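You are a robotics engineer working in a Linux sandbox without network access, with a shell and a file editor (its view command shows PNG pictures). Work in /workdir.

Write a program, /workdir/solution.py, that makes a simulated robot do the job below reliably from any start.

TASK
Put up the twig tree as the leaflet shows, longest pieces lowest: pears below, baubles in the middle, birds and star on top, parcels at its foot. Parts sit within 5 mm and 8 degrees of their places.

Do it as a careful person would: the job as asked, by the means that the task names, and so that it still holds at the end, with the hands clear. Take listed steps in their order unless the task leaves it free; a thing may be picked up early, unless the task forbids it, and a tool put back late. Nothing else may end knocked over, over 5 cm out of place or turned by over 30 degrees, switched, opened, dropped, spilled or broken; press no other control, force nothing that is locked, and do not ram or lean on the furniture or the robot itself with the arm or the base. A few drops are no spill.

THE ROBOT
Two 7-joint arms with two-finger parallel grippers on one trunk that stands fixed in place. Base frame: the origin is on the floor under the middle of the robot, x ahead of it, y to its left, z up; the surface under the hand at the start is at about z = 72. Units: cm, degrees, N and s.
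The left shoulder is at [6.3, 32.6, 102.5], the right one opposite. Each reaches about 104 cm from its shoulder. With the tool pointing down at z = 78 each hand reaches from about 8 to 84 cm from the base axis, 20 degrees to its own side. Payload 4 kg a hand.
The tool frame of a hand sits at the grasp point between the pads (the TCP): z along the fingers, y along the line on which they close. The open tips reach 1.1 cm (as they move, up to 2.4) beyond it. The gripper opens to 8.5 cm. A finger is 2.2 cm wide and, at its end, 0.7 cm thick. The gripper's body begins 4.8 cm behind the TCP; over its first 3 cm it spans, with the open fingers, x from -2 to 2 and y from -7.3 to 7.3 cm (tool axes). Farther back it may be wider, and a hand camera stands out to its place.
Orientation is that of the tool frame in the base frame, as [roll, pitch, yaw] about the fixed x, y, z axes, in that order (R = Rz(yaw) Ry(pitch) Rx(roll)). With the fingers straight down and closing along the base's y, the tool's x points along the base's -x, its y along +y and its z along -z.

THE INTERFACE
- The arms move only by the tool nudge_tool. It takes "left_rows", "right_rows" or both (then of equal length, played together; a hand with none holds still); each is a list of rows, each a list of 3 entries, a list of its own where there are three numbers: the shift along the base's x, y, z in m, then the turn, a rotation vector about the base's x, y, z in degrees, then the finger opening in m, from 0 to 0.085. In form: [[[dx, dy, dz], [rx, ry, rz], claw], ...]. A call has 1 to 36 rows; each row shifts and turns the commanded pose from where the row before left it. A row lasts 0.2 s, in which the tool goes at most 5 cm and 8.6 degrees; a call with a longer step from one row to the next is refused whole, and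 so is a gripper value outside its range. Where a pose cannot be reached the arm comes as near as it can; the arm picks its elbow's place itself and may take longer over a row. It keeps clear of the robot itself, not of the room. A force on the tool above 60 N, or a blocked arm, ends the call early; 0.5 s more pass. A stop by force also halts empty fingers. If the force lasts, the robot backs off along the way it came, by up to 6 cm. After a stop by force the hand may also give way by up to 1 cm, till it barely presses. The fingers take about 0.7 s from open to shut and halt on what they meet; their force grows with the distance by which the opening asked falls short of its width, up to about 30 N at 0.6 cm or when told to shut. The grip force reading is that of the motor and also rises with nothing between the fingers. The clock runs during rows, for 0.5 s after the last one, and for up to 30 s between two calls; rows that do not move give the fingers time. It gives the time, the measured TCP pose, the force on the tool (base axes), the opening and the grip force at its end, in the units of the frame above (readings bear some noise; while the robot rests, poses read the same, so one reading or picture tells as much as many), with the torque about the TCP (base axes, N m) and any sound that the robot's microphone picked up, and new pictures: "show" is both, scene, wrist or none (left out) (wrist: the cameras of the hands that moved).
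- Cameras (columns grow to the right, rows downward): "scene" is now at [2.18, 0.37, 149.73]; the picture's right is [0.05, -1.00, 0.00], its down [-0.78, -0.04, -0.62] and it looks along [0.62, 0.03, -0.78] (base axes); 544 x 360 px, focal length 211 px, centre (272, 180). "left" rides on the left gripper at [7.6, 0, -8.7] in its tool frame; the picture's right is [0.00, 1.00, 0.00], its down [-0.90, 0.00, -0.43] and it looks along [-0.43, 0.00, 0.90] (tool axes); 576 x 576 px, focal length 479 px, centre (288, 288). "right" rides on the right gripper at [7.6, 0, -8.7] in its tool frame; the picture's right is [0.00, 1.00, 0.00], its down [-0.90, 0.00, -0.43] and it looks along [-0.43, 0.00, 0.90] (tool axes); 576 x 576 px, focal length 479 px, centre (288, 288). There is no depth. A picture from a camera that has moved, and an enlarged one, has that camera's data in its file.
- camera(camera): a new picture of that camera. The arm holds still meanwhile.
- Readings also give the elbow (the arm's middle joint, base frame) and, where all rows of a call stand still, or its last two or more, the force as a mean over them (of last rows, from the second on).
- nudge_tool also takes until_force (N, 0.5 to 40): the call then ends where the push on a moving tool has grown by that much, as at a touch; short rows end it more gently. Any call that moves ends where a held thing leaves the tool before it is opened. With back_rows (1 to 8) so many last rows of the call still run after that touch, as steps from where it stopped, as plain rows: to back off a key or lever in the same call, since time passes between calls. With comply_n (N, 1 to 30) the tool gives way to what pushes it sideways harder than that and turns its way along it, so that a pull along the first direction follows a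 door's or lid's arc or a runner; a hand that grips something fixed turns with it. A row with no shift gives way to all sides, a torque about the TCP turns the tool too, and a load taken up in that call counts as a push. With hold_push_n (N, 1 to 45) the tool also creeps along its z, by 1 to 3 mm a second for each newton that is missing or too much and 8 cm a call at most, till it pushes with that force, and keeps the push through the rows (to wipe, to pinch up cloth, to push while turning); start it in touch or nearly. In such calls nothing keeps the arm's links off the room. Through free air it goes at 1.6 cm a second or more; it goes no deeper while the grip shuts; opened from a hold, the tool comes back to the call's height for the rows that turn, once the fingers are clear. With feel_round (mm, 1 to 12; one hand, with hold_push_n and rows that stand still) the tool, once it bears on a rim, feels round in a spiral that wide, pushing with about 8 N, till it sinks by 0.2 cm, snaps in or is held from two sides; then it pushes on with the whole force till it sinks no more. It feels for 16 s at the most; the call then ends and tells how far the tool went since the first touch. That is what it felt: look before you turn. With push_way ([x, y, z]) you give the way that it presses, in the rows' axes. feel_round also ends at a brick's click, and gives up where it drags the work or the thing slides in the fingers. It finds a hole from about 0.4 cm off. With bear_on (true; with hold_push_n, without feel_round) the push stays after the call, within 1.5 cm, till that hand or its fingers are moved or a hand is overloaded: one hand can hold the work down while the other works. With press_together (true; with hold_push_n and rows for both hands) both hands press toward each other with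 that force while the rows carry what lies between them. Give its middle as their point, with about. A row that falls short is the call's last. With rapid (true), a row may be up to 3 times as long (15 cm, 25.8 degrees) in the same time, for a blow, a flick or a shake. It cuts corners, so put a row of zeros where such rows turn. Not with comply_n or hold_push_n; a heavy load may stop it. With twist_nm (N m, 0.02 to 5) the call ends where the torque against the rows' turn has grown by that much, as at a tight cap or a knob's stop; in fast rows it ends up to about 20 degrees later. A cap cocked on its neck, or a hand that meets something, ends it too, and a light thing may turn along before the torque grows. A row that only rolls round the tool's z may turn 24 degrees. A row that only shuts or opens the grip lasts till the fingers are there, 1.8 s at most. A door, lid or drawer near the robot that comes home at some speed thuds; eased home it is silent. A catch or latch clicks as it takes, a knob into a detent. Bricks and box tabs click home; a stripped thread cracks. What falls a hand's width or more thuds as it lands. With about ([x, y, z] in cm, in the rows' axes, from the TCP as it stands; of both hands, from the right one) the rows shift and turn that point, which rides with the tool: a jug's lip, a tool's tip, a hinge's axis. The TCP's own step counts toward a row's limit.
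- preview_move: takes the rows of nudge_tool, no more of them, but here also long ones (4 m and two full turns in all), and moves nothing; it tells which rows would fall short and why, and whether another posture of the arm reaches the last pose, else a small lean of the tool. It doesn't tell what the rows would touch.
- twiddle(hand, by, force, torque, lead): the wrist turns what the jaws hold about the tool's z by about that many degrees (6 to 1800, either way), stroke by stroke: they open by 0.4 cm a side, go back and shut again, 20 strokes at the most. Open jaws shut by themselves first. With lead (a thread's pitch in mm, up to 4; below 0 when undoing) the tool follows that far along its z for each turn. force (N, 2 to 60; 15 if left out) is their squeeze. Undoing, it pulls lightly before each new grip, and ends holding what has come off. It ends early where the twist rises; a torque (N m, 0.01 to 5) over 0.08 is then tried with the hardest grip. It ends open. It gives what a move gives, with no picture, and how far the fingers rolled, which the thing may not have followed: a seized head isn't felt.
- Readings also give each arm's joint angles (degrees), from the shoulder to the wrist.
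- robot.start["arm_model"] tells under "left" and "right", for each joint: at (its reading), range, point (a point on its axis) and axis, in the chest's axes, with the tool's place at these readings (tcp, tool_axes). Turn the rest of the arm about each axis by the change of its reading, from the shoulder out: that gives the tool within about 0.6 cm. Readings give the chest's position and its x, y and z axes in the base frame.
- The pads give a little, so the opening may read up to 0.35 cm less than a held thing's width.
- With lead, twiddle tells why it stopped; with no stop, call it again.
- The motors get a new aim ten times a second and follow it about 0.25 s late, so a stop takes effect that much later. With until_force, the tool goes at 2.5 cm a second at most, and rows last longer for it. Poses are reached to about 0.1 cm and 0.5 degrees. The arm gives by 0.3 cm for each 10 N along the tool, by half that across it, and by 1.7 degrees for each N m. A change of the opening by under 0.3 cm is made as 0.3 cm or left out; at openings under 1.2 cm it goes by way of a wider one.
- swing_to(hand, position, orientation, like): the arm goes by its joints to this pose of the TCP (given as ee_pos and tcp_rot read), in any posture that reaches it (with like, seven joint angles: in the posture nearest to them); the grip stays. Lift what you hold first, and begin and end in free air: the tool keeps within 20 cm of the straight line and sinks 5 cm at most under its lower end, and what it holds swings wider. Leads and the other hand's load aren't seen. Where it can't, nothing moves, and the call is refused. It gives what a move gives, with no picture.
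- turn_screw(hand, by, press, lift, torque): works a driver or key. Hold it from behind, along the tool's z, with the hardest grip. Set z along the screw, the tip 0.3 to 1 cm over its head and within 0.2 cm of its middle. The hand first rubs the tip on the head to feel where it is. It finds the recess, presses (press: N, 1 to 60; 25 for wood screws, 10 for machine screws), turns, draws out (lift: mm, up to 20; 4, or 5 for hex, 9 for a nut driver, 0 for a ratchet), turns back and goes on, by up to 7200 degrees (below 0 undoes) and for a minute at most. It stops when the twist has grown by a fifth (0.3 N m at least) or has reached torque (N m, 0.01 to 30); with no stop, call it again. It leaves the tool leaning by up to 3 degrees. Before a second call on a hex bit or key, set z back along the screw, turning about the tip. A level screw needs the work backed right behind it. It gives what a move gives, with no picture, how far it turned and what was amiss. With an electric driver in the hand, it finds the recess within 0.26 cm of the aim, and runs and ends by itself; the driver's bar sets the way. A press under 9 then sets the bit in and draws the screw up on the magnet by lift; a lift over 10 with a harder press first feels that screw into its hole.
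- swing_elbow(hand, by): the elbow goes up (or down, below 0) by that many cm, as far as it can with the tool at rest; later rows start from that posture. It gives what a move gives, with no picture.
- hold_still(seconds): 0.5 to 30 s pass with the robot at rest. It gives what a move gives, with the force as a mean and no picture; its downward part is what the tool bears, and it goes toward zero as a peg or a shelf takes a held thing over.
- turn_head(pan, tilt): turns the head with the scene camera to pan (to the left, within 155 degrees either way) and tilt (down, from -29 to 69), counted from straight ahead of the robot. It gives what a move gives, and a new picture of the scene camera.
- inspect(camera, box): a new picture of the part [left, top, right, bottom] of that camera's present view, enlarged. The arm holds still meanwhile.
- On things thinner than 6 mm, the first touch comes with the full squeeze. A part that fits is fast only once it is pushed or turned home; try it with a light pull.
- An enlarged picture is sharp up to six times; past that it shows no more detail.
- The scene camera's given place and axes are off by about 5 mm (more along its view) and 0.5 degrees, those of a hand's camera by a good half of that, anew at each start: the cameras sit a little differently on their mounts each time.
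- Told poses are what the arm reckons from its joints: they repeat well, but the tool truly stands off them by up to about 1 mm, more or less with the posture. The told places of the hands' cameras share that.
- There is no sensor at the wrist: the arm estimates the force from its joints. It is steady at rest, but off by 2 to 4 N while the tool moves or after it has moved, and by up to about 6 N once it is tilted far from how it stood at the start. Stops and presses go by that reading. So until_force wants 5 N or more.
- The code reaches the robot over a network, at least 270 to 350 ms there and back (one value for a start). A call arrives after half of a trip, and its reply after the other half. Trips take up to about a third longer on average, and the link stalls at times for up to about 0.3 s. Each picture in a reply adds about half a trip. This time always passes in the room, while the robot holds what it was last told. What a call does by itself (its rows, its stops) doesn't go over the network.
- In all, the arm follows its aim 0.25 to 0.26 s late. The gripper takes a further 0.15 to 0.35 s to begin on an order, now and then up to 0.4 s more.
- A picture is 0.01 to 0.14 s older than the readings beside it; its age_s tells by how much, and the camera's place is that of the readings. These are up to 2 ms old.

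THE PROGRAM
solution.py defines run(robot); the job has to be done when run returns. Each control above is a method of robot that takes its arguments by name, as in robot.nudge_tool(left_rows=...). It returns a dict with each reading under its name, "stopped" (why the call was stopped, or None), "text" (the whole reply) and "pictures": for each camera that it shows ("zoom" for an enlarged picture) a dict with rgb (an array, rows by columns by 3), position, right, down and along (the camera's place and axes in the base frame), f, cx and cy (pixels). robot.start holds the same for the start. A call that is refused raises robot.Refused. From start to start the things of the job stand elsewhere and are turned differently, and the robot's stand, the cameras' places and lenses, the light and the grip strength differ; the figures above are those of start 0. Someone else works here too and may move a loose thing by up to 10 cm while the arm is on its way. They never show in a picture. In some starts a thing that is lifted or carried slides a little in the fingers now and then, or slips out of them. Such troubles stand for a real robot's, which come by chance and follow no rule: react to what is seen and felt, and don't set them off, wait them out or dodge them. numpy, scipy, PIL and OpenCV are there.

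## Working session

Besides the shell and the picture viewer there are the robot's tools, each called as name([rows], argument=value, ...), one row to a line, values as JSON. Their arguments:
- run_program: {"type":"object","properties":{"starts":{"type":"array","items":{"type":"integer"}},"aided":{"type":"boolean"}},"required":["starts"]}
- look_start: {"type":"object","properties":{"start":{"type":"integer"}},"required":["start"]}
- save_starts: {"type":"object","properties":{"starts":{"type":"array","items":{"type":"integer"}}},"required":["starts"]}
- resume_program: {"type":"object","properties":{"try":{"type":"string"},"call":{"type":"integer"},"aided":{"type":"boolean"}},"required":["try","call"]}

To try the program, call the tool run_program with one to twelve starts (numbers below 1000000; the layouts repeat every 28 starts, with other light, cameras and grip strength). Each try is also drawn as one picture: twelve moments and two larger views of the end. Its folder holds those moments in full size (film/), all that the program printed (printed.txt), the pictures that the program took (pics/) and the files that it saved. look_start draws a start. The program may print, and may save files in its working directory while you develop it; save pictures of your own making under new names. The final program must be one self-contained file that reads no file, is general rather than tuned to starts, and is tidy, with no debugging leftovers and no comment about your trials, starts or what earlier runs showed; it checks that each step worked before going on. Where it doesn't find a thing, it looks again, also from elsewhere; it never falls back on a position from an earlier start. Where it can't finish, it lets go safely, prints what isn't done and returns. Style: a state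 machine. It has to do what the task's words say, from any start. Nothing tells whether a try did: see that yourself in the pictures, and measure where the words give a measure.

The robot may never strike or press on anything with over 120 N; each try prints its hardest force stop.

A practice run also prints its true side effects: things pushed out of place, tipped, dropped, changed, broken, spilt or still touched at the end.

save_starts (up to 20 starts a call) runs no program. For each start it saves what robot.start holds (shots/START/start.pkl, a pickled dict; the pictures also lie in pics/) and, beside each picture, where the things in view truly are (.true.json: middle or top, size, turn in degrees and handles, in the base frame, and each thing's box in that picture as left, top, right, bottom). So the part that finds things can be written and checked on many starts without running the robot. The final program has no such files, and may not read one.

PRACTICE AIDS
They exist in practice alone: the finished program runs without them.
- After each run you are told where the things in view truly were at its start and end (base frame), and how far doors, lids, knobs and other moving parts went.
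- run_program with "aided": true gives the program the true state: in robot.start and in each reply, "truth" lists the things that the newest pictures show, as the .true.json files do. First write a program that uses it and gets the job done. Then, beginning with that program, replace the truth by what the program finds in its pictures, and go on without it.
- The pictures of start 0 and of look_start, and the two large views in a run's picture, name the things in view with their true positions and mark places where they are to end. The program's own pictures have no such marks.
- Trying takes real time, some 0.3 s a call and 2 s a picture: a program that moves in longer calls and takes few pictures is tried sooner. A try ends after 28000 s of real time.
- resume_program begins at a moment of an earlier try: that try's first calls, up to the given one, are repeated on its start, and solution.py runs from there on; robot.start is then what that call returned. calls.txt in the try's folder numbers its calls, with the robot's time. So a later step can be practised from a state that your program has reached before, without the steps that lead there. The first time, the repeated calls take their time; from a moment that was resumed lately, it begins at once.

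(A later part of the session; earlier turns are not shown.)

```bash
cd /workdir && ls && wc -l src/*.py tools/* && cat src/a_geom.py
```

```text
exp
pics
runs
shots
solution.py
src
start0
tools
view
   216 src/a_geom.py
   315 src/b_kit.py
   224 src/c_fit.py
   299 src/d_find.py
   201 src/e_arm.py
   109 src/f_route.py
    85 src/g_scene.py
   301 src/h_plan.py
   359 src/i_work.py
   196 src/j_job.py
     1 tools/all.sh
     8 tools/build.py
    40 tools/common.py
    32 tools/detect.py
    25 tools/dev.py
    15 tools/dls.py
    53 tools/fake.py
    12 tools/fitbase.py
    12 tools/fitbase2.py
    15 tools/fitbr.py
    23 tools/fitbr2.py
    25 tools/fitfing.py
    44 tools/fitrest.py
    27 tools/fitstar.py
    14 tools/gripgrid.py
     2 tools/lg.sh
    18 tools/load.py
    12 tools/mont.py
    24 tools/plantest.py
    47 tools/shapefit.py
    10 tools/showlog.py
    21 tools/stats.py
     7 tools/surveys.py
    49 tools/train.py
    13 tools/tri1.py
    12 tools/worlds.py
  2866 total
import collections
import enum
import functools
import heapq
import itertools
from typing import NamedTuple

import cv2
import numpy as np
from scipy import ndimage
from scipy.spatial import ConvexHull
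from scipy.spatial.distance import cdist
from scipy.spatial.transform import Rotation

cv2.setNumThreads(1)


class Trouble(Exception):
    """A step did not work out."""


# ---------------------------------------------------------------------------
# Geometry. Lengths are in cm, angles in degrees; a pose is a 4 x 4 matrix.
# ---------------------------------------------------------------------------

EX, EY, EZ = np.eye(3)


def unit(v):
    v = np.asarray(v, float)
    return v / np.maximum(np.linalg.norm(v, axis=-1, keepdims=True), 1e-12)


def turn(rotvec):
    """Rotation matrix of a rotation vector in degrees."""
    return cv2.Rodrigues(np.radians(np.asarray(rotvec, float)))[0]


def turn_vector(rot):
    return Rotation.from_matrix(rot).as_rotvec(degrees=True)


def angle(a, b):
    """Angle between two directions."""
    return float(np.degrees(np.arccos(np.clip(unit(a) @ unit(b), -1, 1))))


def pose(at=(0, 0, 0), rot=None):
    t = np.eye(4)
    t[:3, 3] = at
    if rot is not None:
        t[:3, :3] = rot
    return t


def yawed(yaw, at=(0, 0, 0)):
    return pose(at, turn(EZ * yaw))


def inv(t):
    return pose(-t[:3, :3].T @ t[:3, 3], t[:3, :3].T)


def apply(t, points):
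    return np.asarray(points, float) @ t[:3, :3].T + t[:3, 3]


def shifted(t, by):
    return pose(t[:3, 3] + by, t[:3, :3])


def frame(z, y):
    """Rotation with this z axis and a y axis as near to y as can be."""
    z = unit(z)
    x = unit(np.cross(y, z))
    return np.column_stack([x, np.cross(z, x), z])


def gap(a, b):
    """Distance and angle between two poses."""
    cos = (np.trace(a[:3, :3].T @ b[:3, :3]) - 1) / 2
    return float(np.linalg.norm(a[:3, 3] - b[:3, 3])), float(np.degrees(np.arccos(np.clip(cos, -1, 1))))


def yaw_of(t):
    return float(np.degrees(np.arctan2(t[1, 0], t[0, 0])))


def wrap(degrees):
    return (degrees + 180.0) % 360.0 - 180.0


def bearing(azimuth, elevation=0.0):
    a, e = np.radians([azimuth, elevation])
    return np.array([np.cos(a) * np.cos(e), np.sin(a) * np.cos(e), np.sin(e)])


def directions(count):
    """Unit vectors spread evenly over the sphere."""
    k = np.arange(count) + 0.5
    z = 1 - 2 * k / count
    a = k * np.pi * (3 - np.sqrt(5))
    return np.column_stack([np.sqrt(1 - z * z) * np.cos(a), np.sqrt(1 - z * z) * np.sin(a), z])


def farthest(points, count):
    """So many of the points, spread as widely as can be."""
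    spans, chosen = np.full(len(points), np.inf), [0]
    while len(chosen) < min(count, len(points)):
        spans = np.minimum(spans, np.linalg.norm(points - points[chosen[-1]], axis=1))
        chosen.append(spans.argmax())
    return points[chosen]


def ring(radius, z, count=24, x=0.0):
    a = np.arange(count) * 2 * np.pi / count
    return np.column_stack([x + radius * np.cos(a), radius * np.sin(a), np.full(count, z)])


def square(half, z, x=0.0, y=0.0):
    return np.array([[x - half, y - half, z], [x + half, y - half, z],
                     [x + half, y + half, z], [x - half, y + half, z]])


def box(low, high, rounding=0.0):
    low, high = np.add(low, rounding), np.subtract(high, rounding)
    corners = np.array(list(itertools.product(*zip(low, high))))
    if not rounding:
        return corners
    signs = np.array(list(itertools.product((-1, 1), repeat=3)))
    octant = unit([p for p in itertools.product((0, 1), repeat=3) if any(p)])
    return (corners[:, None] + rounding * signs[:, None] * octant).reshape(-1, 3)


def ball(centre, radius, count=80):
    return np.add(centre, radius * directions(count))


def rod(a, b, radius_a, radius_b, count=12):
    rot = frame(np.subtract(b, a), (0.0, 1.0, 0.001))
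    return np.vstack([a + ring(radius_a, 0, count) @ rot.T, b + ring(radius_b, 0, count) @ rot.T])


def lathe(profile, count=24, x=0.0):
    """Points of a body turned about z from (radius, z) pairs."""
    return np.vstack([ring(r, z, count, x) for r, z in profile])


def rim(loop, normal=EZ):
    """The sides of a closed loop, as marks on a face with this normal."""
    return [(a, b, normal) for a, b in zip(loop, np.roll(loop, -1, axis=0))]


class Shape:
    """A rigid thing: convex solids, each (points, paint), and marks, each (end, end, face normal).

    The `blind` solids cover what is behind them but show no edges; the `frail` ones give way to a touch.
    """

    def __init__(self, solids, marks=(), blind=(), frail=()):
        self.solids = [np.asarray(points, float) for points, _ in solids]
        self.paints = np.array([paint for _, paint in solids])
        self.marks = np.array(marks, float).reshape(-1, 3, 3)
        self.blind = set(blind)
        self.firm = [k for k in range(len(solids)) if k not in frail]
        self.points = np.vstack(self.solids)
        self.firm_points = np.vstack([self.solids[k] for k in self.firm])
        self.centre = (self.points.min(0) + self.points.max(0)) / 2
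        self.half = np.ptp(self.points, axis=0) / 2
        self.radius = np.linalg.norm(self.points - self.centre, axis=1).max()
        planes = [self._planes(points) for points in self.solids]
        self.first_plane = np.cumsum([0] + [len(p) for p in planes])[:-1]
        self.planes = np.vstack(planes).astype(np.float32)
        self._skins = {}

    @staticmethod
    def _planes(points):
        planes = np.unique(ConvexHull(points).equations.round(3), axis=0)
        if len(planes) > 48:
            normals = np.vstack([directions(42), np.eye(3), -np.eye(3)])
            planes = np.column_stack([normals, -(points @ normals.T).max(0)])
        return planes

    def heights(self, points):
        """How far each point lies outside the firm solids, at least (below 0: inside)."""
        over = self.planes[:, :3] @ np.asarray(points, np.float32).T + self.planes[:, 3:]
        ends = np.r_[self.first_plane, len(over)]
        return np.min([over[ends[k]:ends[k + 1]].max(0) for k in self.firm], axis=0)

    def crossings(self, eye, points):
        """Where the sight lines (0 at the eye, 1 at the points) enter each solid; inf where they miss it."""
        height = self.planes[:, :3] @ eye.astype(np.float32) + self.planes[:, 3]
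        rate = (points - eye).astype(np.float32) @ self.planes[:, :3].T
        rate[np.abs(rate) < 1e-9] = 1e-9
        t = -height / rate
        enter = np.maximum.reduceat(np.where(rate < 0, t, np.float32(0)), self.first_plane, axis=1)
        leave = np.minimum.reduceat(np.where(rate > 0, t, np.float32(1e9)), self.first_plane, axis=1)
        return np.where((0 < enter) & (enter < leave), enter, np.inf)

    def skin(self, spacing):
        """Points spread over the outer surface, about this far apart."""
        if spacing not in self._skins:
            cloud = []
            for points in (self.solids[k] for k in self.firm):
                for a, b, c in points[ConvexHull(points).simplices]:
                    sides = np.linalg.norm([b - c, c - a, a - b], axis=1)
                    a, b, c = np.array([a, b, c])[np.argsort(sides)]
                    along = np.linspace(0, 1, int(sides.max() / spacing * 2) + 2)[:, None, None]
                    across = np.linspace(0, 1, int(sides.min() / spacing * 2) + 2)[None, :, None]
                    cloud.append((a + along * (b - a + across * (c - b))).reshape(-1, 3))
            cloud = np.vstack(cloud)
            cloud = cloud[np.unique(np.floor(cloud / spacing).astype(int), axis=0, return_index=True)[1]]
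            self._skins[spacing] = cloud[self.heights(cloud) > -0.05]
        return self._skins[spacing]
```

```bash
cd /workdir && cat src/b_kit.py
```

```text
# ---------------------------------------------------------------------------
# The shapes of the kit and of the gripper. A part's origin is the face it is seated on, z is up.
# ---------------------------------------------------------------------------

TABLE, RACK_TOP = 72.0, 74.2
PLAIN, BARK, GOLD, WHITE, RED, BLUE, PURPLE, GREEN, WOOD, BLACK, STEEL, UNSEEN = range(12)
RECESSES = [(-4.8, -3.0), (0.0, -5.6), (4.8, -3.0)]


def peg(half, length):
    """A square peg with a chamfered end: its solid and its marks."""
    corners = square(half, 0.25 - length)
    solid = np.vstack([square(half, 0), corners, square(half - 0.11, -length)])
    return (solid, STEEL), [(c * [1, 1, 0], c, unit(c * [1, 1, 0])) for c in corners]


def base_shape():
    solids = [(lathe([(8.2, 0), (8.2, 1.4)], 48), PLAIN), (lathe([(8.1, 1.4), (8.1, 2.0)], 48), GREEN),
              (lathe([(2.1, 2.0), (2.4, 3.8)], 32), WHITE), (lathe([(2.6, 3.8), (2.6, 5.2)], 32), WHITE)]
    marks = rim(ring(8.1, 2.0, 48)) + rim(ring(2.6, 5.2, 32)) + rim(square(0.52, 5.2))
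    for x, y in RECESSES:
        solids.append((box((x - 1.2, y - 1.2, 1.4), (x + 1.2, y + 1.2, 1.9)), BLACK))
        marks += rim(square(1.27, 2.0, x, y))
    return Shape(solids, marks, blind=(4, 5, 6))


def rack_shape(half_length, half_width):
    top = np.array([[-1, -1, 1], [1, -1, 1], [1, 1, 1], [-1, 1, 1]]) * [half_length, half_width, RACK_TOP - TABLE]
    return Shape([(np.vstack([top, top * [1, 1, 0]]), WOOD)], rim(top))


def leaflet_shape():
    """The leaflet on its stand, its printed side toward -x, with the green plates of its lowest pictures."""
    face = np.array([[0, -21, 0.2], [0, 21, 0.2], [9, 21, 26.5], [9, -21, 26.5]])
    lean = turn(EY * 18.9)
    plates = [(box((0, y - wide, up - high), (0.1, y + wide, up + high)) @ lean.T, GREEN)
              for y, up, wide, high in ((-15, 4.9, 1.9, 2.0), (-5, 2.4, 1.6, 0.5), (5, 2.0, 1.1, 0.4), (15, 2.0, 1.1, 0.4))]
    stand = np.vstack([face, face * [-1, 1, 1] + 18.2 * EX])
    return Shape([(stand, PLAIN)] + plates, rim(face, -lean @ EX), blind=range(1, 5))


def trunk_shape(height):
    end = np.array([2.0 * EX + 0.96 * bearing(a) for a in range(-90, 91, 30)])
    top = np.vstack([end, -end]) + height * EZ
    foot, creases = peg(0.5, 1.6)
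    solids = [(np.vstack([top, top - 1.8 * EZ]), BARK), (lathe([(0.92, 0), (0.92, height - 1.8)], 12), BARK), foot]
    sockets = rim(square(0.52, height)) + rim(square(0.32, height, 2.0)) + rim(square(0.32, height, -2.0))
    return Shape(solids, rim(top) + sockets + creases)


def twig_bends(length):
    return np.array([[0, 0, 0.8], [0.39 * length, 0, 1.0], [0.8 * length, 0, 1.72], [length, 0, 2.7]])


def branch_shape(length):
    bends = twig_bends(length)
    foot, creases = peg(0.3, 1.8)
    solids = [(box((-0.7, -0.65, 0), (0.7, 0.65, 1.5), 0.2), BARK), foot,
              (lathe([(0.41, 2.6), (0.71, 3.3)], 16, length), GOLD),
              (lathe([(0.25, 3.3), (0.25, 4.15), (0.09, 4.4)], 10, length), GOLD)]
    solids += [(rod(a, b, 0.35, 0.35, 10), BARK) for a, b in zip(bends, bends[1:])]
    for fork, berry in ((bends[1], bends[1] + [1.3, 1.4, 0.5]), (bends[2], bends[2] + [1.27, -1.4, 0.5])):
        solids += [(rod(fork, berry, 0.16, 0.16, 6), BARK), (ball(berry, 0.26, 24), WHITE)]
    return Shape(solids, rim(ring(0.71, 3.3, 16, length)) + creases, frail=range(7, 11))


def star_shape():
    foot, creases = peg(0.5, 1.6)
    solids = [foot, (lathe([(0.9, 0), (0.63, 0.5)], 16), GOLD), (lathe([(0.63, 0.5), (0.59, 2), (0.32, 4.2)], 16), GOLD)]
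    for ray in range(0, 360, 72):
        corners = [(0, 0, 0.6), (ray - 36, 1.0, 0.5), (ray + 36, 1.0, 0.5), (ray, 2.2, 0.15)]
        solids.append(([5.2 * EZ + r * turn(EY * a) @ EZ + s * t * EY for a, r, t in corners for s in (-1, 1)], GOLD))
    return Shape(solids, creases)


def hollow_foot(radius):
    return rim(ring(radius, 0), -EZ) + rim(ring(0.5, 0), -EZ) + rim(ring(0.3, 0.25, 12), -EZ)


def pear_shape():
    return Shape([(lathe([(0.8, 0), (1.24, 0.4), (1.39, 1.0), (1.24, 1.6), (0.69, 2.5)]), GOLD),
                  (lathe([(0.69, 2.5), (0.55, 3.0), (0.3, 3.3)], 16), GOLD),
                  (lathe([(0.1, 3.3), (0.1, 3.8)], 6), BARK)], hollow_foot(0.8))


def bauble_shape():
    profile = [(0.75, 0), (1.15, 0.45), (1.31, 1.05), (1.14, 1.65), (0.84, 2.05), (0.44, 2.27), (0.05, 2.33)]
    return Shape([(lathe(profile), BLUE)], hollow_foot(0.75))


def bird_shape():
    tail = [(x, s * half, z + t) for x, z, half in ((-0.8, 1.45, 0.45), (-2.0, 2.25, 0.45))
            for s in (-1, 1) for t in (-0.15, 0.15)]
    return Shape([(lathe([(0.77, 0), (1.03, 0.45), (1.06, 0.9), (1.03, 1.3), (0.86, 1.7), (0.42, 2.07)]), RED),
                  (ball((0.71, 0, 2.2), 0.6), RED), (tail, RED),
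                  (rod(np.array([1.2, 0, 2.2]), np.array([1.78, 0, 2.2]), 0.2, 0.02, 6), GOLD)], hollow_foot(0.77))


def parcel_shape(paint):
    bow = [(ball(corner, 0.29, 20), GOLD) for corner in square(0.29, 2.4)]
    marks = rim(square(1.18, 2.4))
    for rot in (turn(EZ * a) for a in range(0, 360, 90)):
        for y in (-0.224, 0.224):
            marks += [(rot @ (0.6, y, 2.4), rot @ (1.2, y, 2.4), EZ), (rot @ (1.2, y, 0), rot @ (1.2, y, 2.4), rot @ EX)]
    return Shape([(box((-1.2, -1.2, 0), (1.2, 1.2, 2.4), 0.04), paint)] + bow, marks)


def finger_tip(width):
    """How far the finger tips reach beyond the TCP at this opening."""
    return np.sqrt(5.66 ** 2 - (width / 2 - 0.6) ** 2) - 3.16


def finger_pair(width, corners):
    """Both fingers' copies of a solid, from (half breadth, out from the pad's face, back from the tip)."""
    return [([(e * x, s * (width / 2 + y), finger_tip(width) - z) for x, y, z in corners for e in (-1, 1)], BLACK)
            for s in (-1, 1)]


def pads(width):
    edge = [(1.1, 3.75), (1.1, 0.5), (1.03, 0.25), (0.85, 0.07), (0.6, 0)]
    return finger_pair(width, [(x, y, z) for x, z in edge for y in (0, 0.66)])


@functools.cache
def finger_shape(width):
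    """The fingers as their own camera sees them."""
    backing = [(0.69, y, z) for y, z in ((0.5, 3.75), (1.35, 3.75), (1.35, 1.13), (1.15, 0.64), (0.5, 0.64))]
    knuckle = [(1.9, y, z) for y in (-0.1, 3.2) for z in (3.3, 6.0)]
    return Shape(pads(width) + finger_pair(width, backing) + finger_pair(width, knuckle), blind=(4, 5))


@functools.cache
def gripper_shape(width):
    """The whole hand, a little ample behind the fingers."""
    backing = [(0.75, 0.6, 0.6), (0.75, 1.25, 0.6), (0.75, 1.45, 1.1), (1.45, 0.1, 3.75), (1.45, 3.3, 4.4),
               (1.45, 0.1, 5.0)]
    inward, outward, back = 0.6 - width / 2, 7.1 - width / 2, finger_tip(width) + 9.3
    links = [(2.1, 0, 3.6), (2.1, 3.4, 4.4), (2.1, inward, back), (2.1, outward, back), (2.1, outward, back - 3.3)]
    palm = [(x, s * y, z) for x in (-2.1, 2.1) for s in (-1, 1) for y, z in ((2.3, -4.6), (4.4, -8), (4.4, -10.2))]
    body = [palm, lathe([(4.2, -9.9), (4.2, -20)], 10), box((3, -1.7, -13), (10.3, 1.7, -8.72)),
            box((3, -5, -16.6), (8, 5, -13.2)), box((-5.6, -1.7, -12.3), (-2.5, 1.7, -7.6))]
    return Shape(pads(width) + finger_pair(width, backing) + finger_pair(width, links) + [(b, BLACK) for b in body])


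def gripper(width):
    return gripper_shape(round(float(np.clip(width, 0, 8.5)), 1))


# ---------------------------------------------------------------------------
# The kinds of things, how each may be held, and the steps of the leaflet.
# ---------------------------------------------------------------------------

class Hold(NamedTuple):
    """The tool's pose in a thing's frame, the `spot` of the thing that lies between the pads, its width there,
    and the opening with which the fingers come and go. By a `firm` hold a part can be seated.
    A `flush` one is on flat faces, which the pads square up."""

    tool: np.ndarray
    spot: tuple
    width: float
    gape: float
    cost: float
    firm: bool
    flush: bool

    def seen_from(self, change):
        """The same hold in another frame."""
        return self._replace(tool=change @ self.tool, spot=tuple(apply(change, self.spot)))


def lifted_clear(tools, width, gape, floor):
    """These tool poses, each slid along its pads till the hand stays above a floor."""
    points = np.unique(np.vstack([gripper(width).points, gripper(gape).points]), axis=0)
    ups = tools[..., 2, :3]
    lack = floor - tools[..., 2, 3] - (ups @ points.T - 0.7 * (points[:, 2] < -0.5)).min(-1)
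    slide = ups * [1, 0, 1] * (np.maximum(lack, 0) / np.maximum(1 - ups[..., 1] ** 2, 1e-3))[..., None]
    tools = tools.copy()
    tools[..., :3, 3] += (tools[..., :3, :3] @ slide[..., None])[..., 0]
    return tools


def cover(tools, spots, width):
    """How far inside the pads' outline these spots lie."""
    local = ((spots - tools[..., :3, 3])[..., None, :] @ tools[..., :3, :3])[..., 0, :]
    beyond = np.stack([np.abs(local[..., 0]) - 0.6, local[..., 2] + 0.5 - finger_tip(width)], -1)
    return 0.5 - np.linalg.norm(np.maximum(beyond, 0), axis=-1) - np.minimum(beyond.max(-1), 0)


def pinches(spot, axes, width, depth, cost=0.0, floor=-99.0, firm=True, flush=False):
    """Holds from all round that close along one of the axes, with the tips `depth` past the spot but above the floor."""
    tools = np.array([pose(spot, frame(turn(axis * swing) @ np.cross(axis, EZ if abs(axis[2]) < 0.9 else EY), axis * flip))
                      for axis in axes for swing in range(0, 360, 15) for flip in (1, -1)])
    tools = tools @ pose((0, 0, depth - finger_tip(width)))
    return [Hold(tool, tuple(spot), width, width + play, cost + extra, firm, flush) for play, extra in ((1.4, 0), (0.7, 1.2))
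            for tool in lifted_clear(tools, width, width + play, floor) if cover(tool, spot, width) > 0.15]


def about(axis, start, step):
    """Closing axes that lie `step` degrees apart round an axis."""
    return [turn(unit(axis) * roll) @ start for roll in range(0, 180, step)]


def parcel_holds():
    return pinches((0, 0, 1.7), [EY], 2.4, 0.8, floor=0.9, flush=True) + pinches((0, 0, 1.2), [EZ], 2.4, 0.6, 2.0, firm=False)


def stem_holds(heights, width):
    """Holds on the round stem of a trunk piece or of the star, and on its peg."""
    holds = [pinches((0, 0, z), about(EZ, EX, 30), width, 0.65, 2.0, floor=0.25) for z in heights]
    return sum(holds, []) + pinches((0, 0, -1.1), [EX, EY], 1.0, 0.6, 0.8, firm=False)


def trunk_holds(height):
    return pinches((0, 0, height - 0.8), [EY], 1.92, 0.8, flush=True) + stem_holds(np.arange(0.6, height - 2.5), 1.84)


def star_holds():
    return pinches((0, 0, 4.4), [EY], 1.2, 2.0) + pinches((0, 0, 5.88), [EX], 4.18, 0.9, 1.0) + stem_holds([1.5], 1.2)


def branch_holds(length):
    bends = twig_bends(length)
    holds = pinches((0, 0, 0.85), [EY], 1.3, 0.6, floor=0.28, flush=True)
    holds += pinches((0, 0, -1.1), [EX, EY], 0.6, 0.6, 0.7, firm=False)
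    for a, b, cost in zip(bends, bends[1:], (1.5, 0.5, 1.0)):
        holds += pinches((a + b) / 2, about(b - a, EY, 15), 0.7, 0.65, cost, firm=False)
    return holds + pinches((length, 0, 3.3), about(EZ, EY, 30), 1.42, 0.5, 3.0, firm=False)


def ornament_holds(height, width, skews=(0,)):
    return sum((pinches((0, 0, height), [bearing(90 + skew, lean)], width, 0.7, abs(skew) / 20 + abs(lean) / 5)
                for skew in skews for lean in (0, -10, 10)), [])


class Kind:
    """A sort of thing. `anchor` is (point, paint, width) of a lump to find it by; `folds` is how often it
    repeats in a turn about z (0: it is round); a `flat` one always stands on the table."""

    def __init__(self, name, shape, anchor, holds=(), folds=1, flat=False):
        self.name, self.shape, self.folds, self.flat, self._holds = name, shape, folds, flat, holds
        self.anchor = (np.array(anchor[0], float),) + anchor[1:]
        self.twins = np.array([yawed(360 * k / (folds or 12)) for k in range(folds or 12)])
        probes, paints = [], []
        for points, paint in ((shape.solids[k], shape.paints[k]) for k in shape.firm if shape.paints[k] != PLAIN):
            skin = Shape([(points, paint)]).skin(0.4)
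            spread = farthest(skin, int(np.clip(4 * np.linalg.norm(np.ptp(points, axis=0)), 2, 40)))
            probes += list(spread + 0.2 * unit((points.mean(0) - spread) / np.ptp(points, axis=0) ** 2))
            paints += [paint] * len(spread)
        self.probes, self.probe_paints = np.array(probes, np.float32), np.array(paints)

    def holds(self):
        """The holds in which the hand touches the thing with its pads alone."""
        return [hold for hold in self._holds
                if gripper(hold.width + 0.2).heights(apply(inv(hold.tool), self.shape.skin(0.4))).min() > 0.02]

    def firm_holds(self):
        return [hold for hold in self.holds if hold.firm]

    def apart(self, a, b):
        """How far two poses of this kind differ, in cm at the worst point."""
        probes = self.probes[::4]
        return min(np.linalg.norm(apply(a @ twin, probes) - apply(b, probes), axis=1).max() for twin in self.twins)

    def like(self, place, model):
        """Of the poses that look the same as this one, that which is turned most like the model."""
        if not self.folds:
            return pose(place[:3, 3], frame(place[:3, 2], model[:3, 1]))
        return min(place @ self.twins, key=lambda twin: gap(twin, model)[1])


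TRUNK_HEIGHTS = {"long": 6.4, "medium": 5.0, "short": 3.6}
BRANCH_LENGTHS = {"long": 7.9, "medium": 6.0, "short": 4.1}
BASE = Kind("base", base_shape(), ((0, 0, 4.5), WHITE, 3.5), pinches((0, 0, 4.5), about(EZ, EX, 15), 5.2, 1.2), flat=True)
RACKS = [Kind("trunk holder", rack_shape(13.5, 3), ((0, 0, 1.8), WOOD, 4), folds=2, flat=True),
         Kind("branch rack", rack_shape(11.5, 4), ((0, 0, 1.8), WOOD, 4), folds=2, flat=True)]
LEAFLET = Kind("leaflet", leaflet_shape(), ((1.6, -15, 4.6), GREEN, 2.5), flat=True)
PARCELS = [Kind(f"{name} parcel", parcel_shape(paint), ((0, 0, 1.2), paint, 2), parcel_holds(), 4)
           for name, paint in (("red", RED), ("white", WHITE), ("purple", PURPLE))]
TRUNKS = [Kind(f"{name} trunk piece", trunk_shape(height), ((0, 0, height - 0.9), BARK, 1.5), trunk_holds(height), 2)
          for name, height in TRUNK_HEIGHTS.items()]
BRANCHES = [Kind(f"{name} branch", branch_shape(length), ((length, 0, 3.3), GOLD, 0.9), branch_holds(length))
            for name, length in BRANCH_LENGTHS.items()]
STAR = Kind("star", star_shape(), ((0, 0, 5.2), GOLD, 1.5), star_holds(), 2)
ORNAMENTS = [Kind("pear", pear_shape(), ((0, 0, 1.3), GOLD, 1.8), ornament_holds(1.0, 2.76), 0),
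             Kind("bauble", bauble_shape(), ((0, 0, 1.1), BLUE, 1.8), ornament_holds(1.05, 2.6), 0),
             Kind("bird", bird_shape(), ((0, 0, 1.2), RED, 1.6), ornament_holds(1.0, 2.1, (0, -25, 25)))]


class Step:
    """A place for a part, `offset` from the part of its parent step; the joint is `depth` deep.
    Steps of the same stage may be taken in any order. `part` is the thing that sits there."""

    def __init__(self, stage, kind, parent=None, offset=None, depth=0.0):
        self.stage, self.kind, self.parent, self.offset, self.depth = stage, kind, parent, offset, depth
        self.part = None

    @property
    def place(self):
        return (self.parent.part.pose if self.parent.part else self.parent.place) @ self.offset


def leaflet_steps():
    """The base, the parcels, three levels of trunk and branches, the star, and then the ornaments."""
    trunk, offset = Step(1, BASE), pose((0, 0, 5.2))
    steps = [trunk] + [Step(2, kind, trunk, pose((x, y, 1.4)), 0.6) for kind, (x, y) in zip(PARCELS, RECESSES)]
    for level, (height, length) in enumerate(zip(TRUNK_HEIGHTS.values(), BRANCH_LENGTHS.values())):
        trunk, offset = Step(3 + 2 * level, TRUNKS[level], trunk, offset, 1.6), yawed(90, (0, 0, height))
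        steps.append(trunk)
        for yaw in (0, 180):
            branch = Step(4 + 2 * level, BRANCHES[level], trunk, yawed(yaw) @ pose((2, 0, height)), 1.8)
            steps += [branch, Step(10 + level, ORNAMENTS[level], branch, pose((length, 0, 3.3)), 1.1)]
    steps.append(Step(9, STAR, trunk, pose((0, 0, TRUNK_HEIGHTS["short"])), 1.6))
    return sorted(steps, key=lambda step: step.stage)
```

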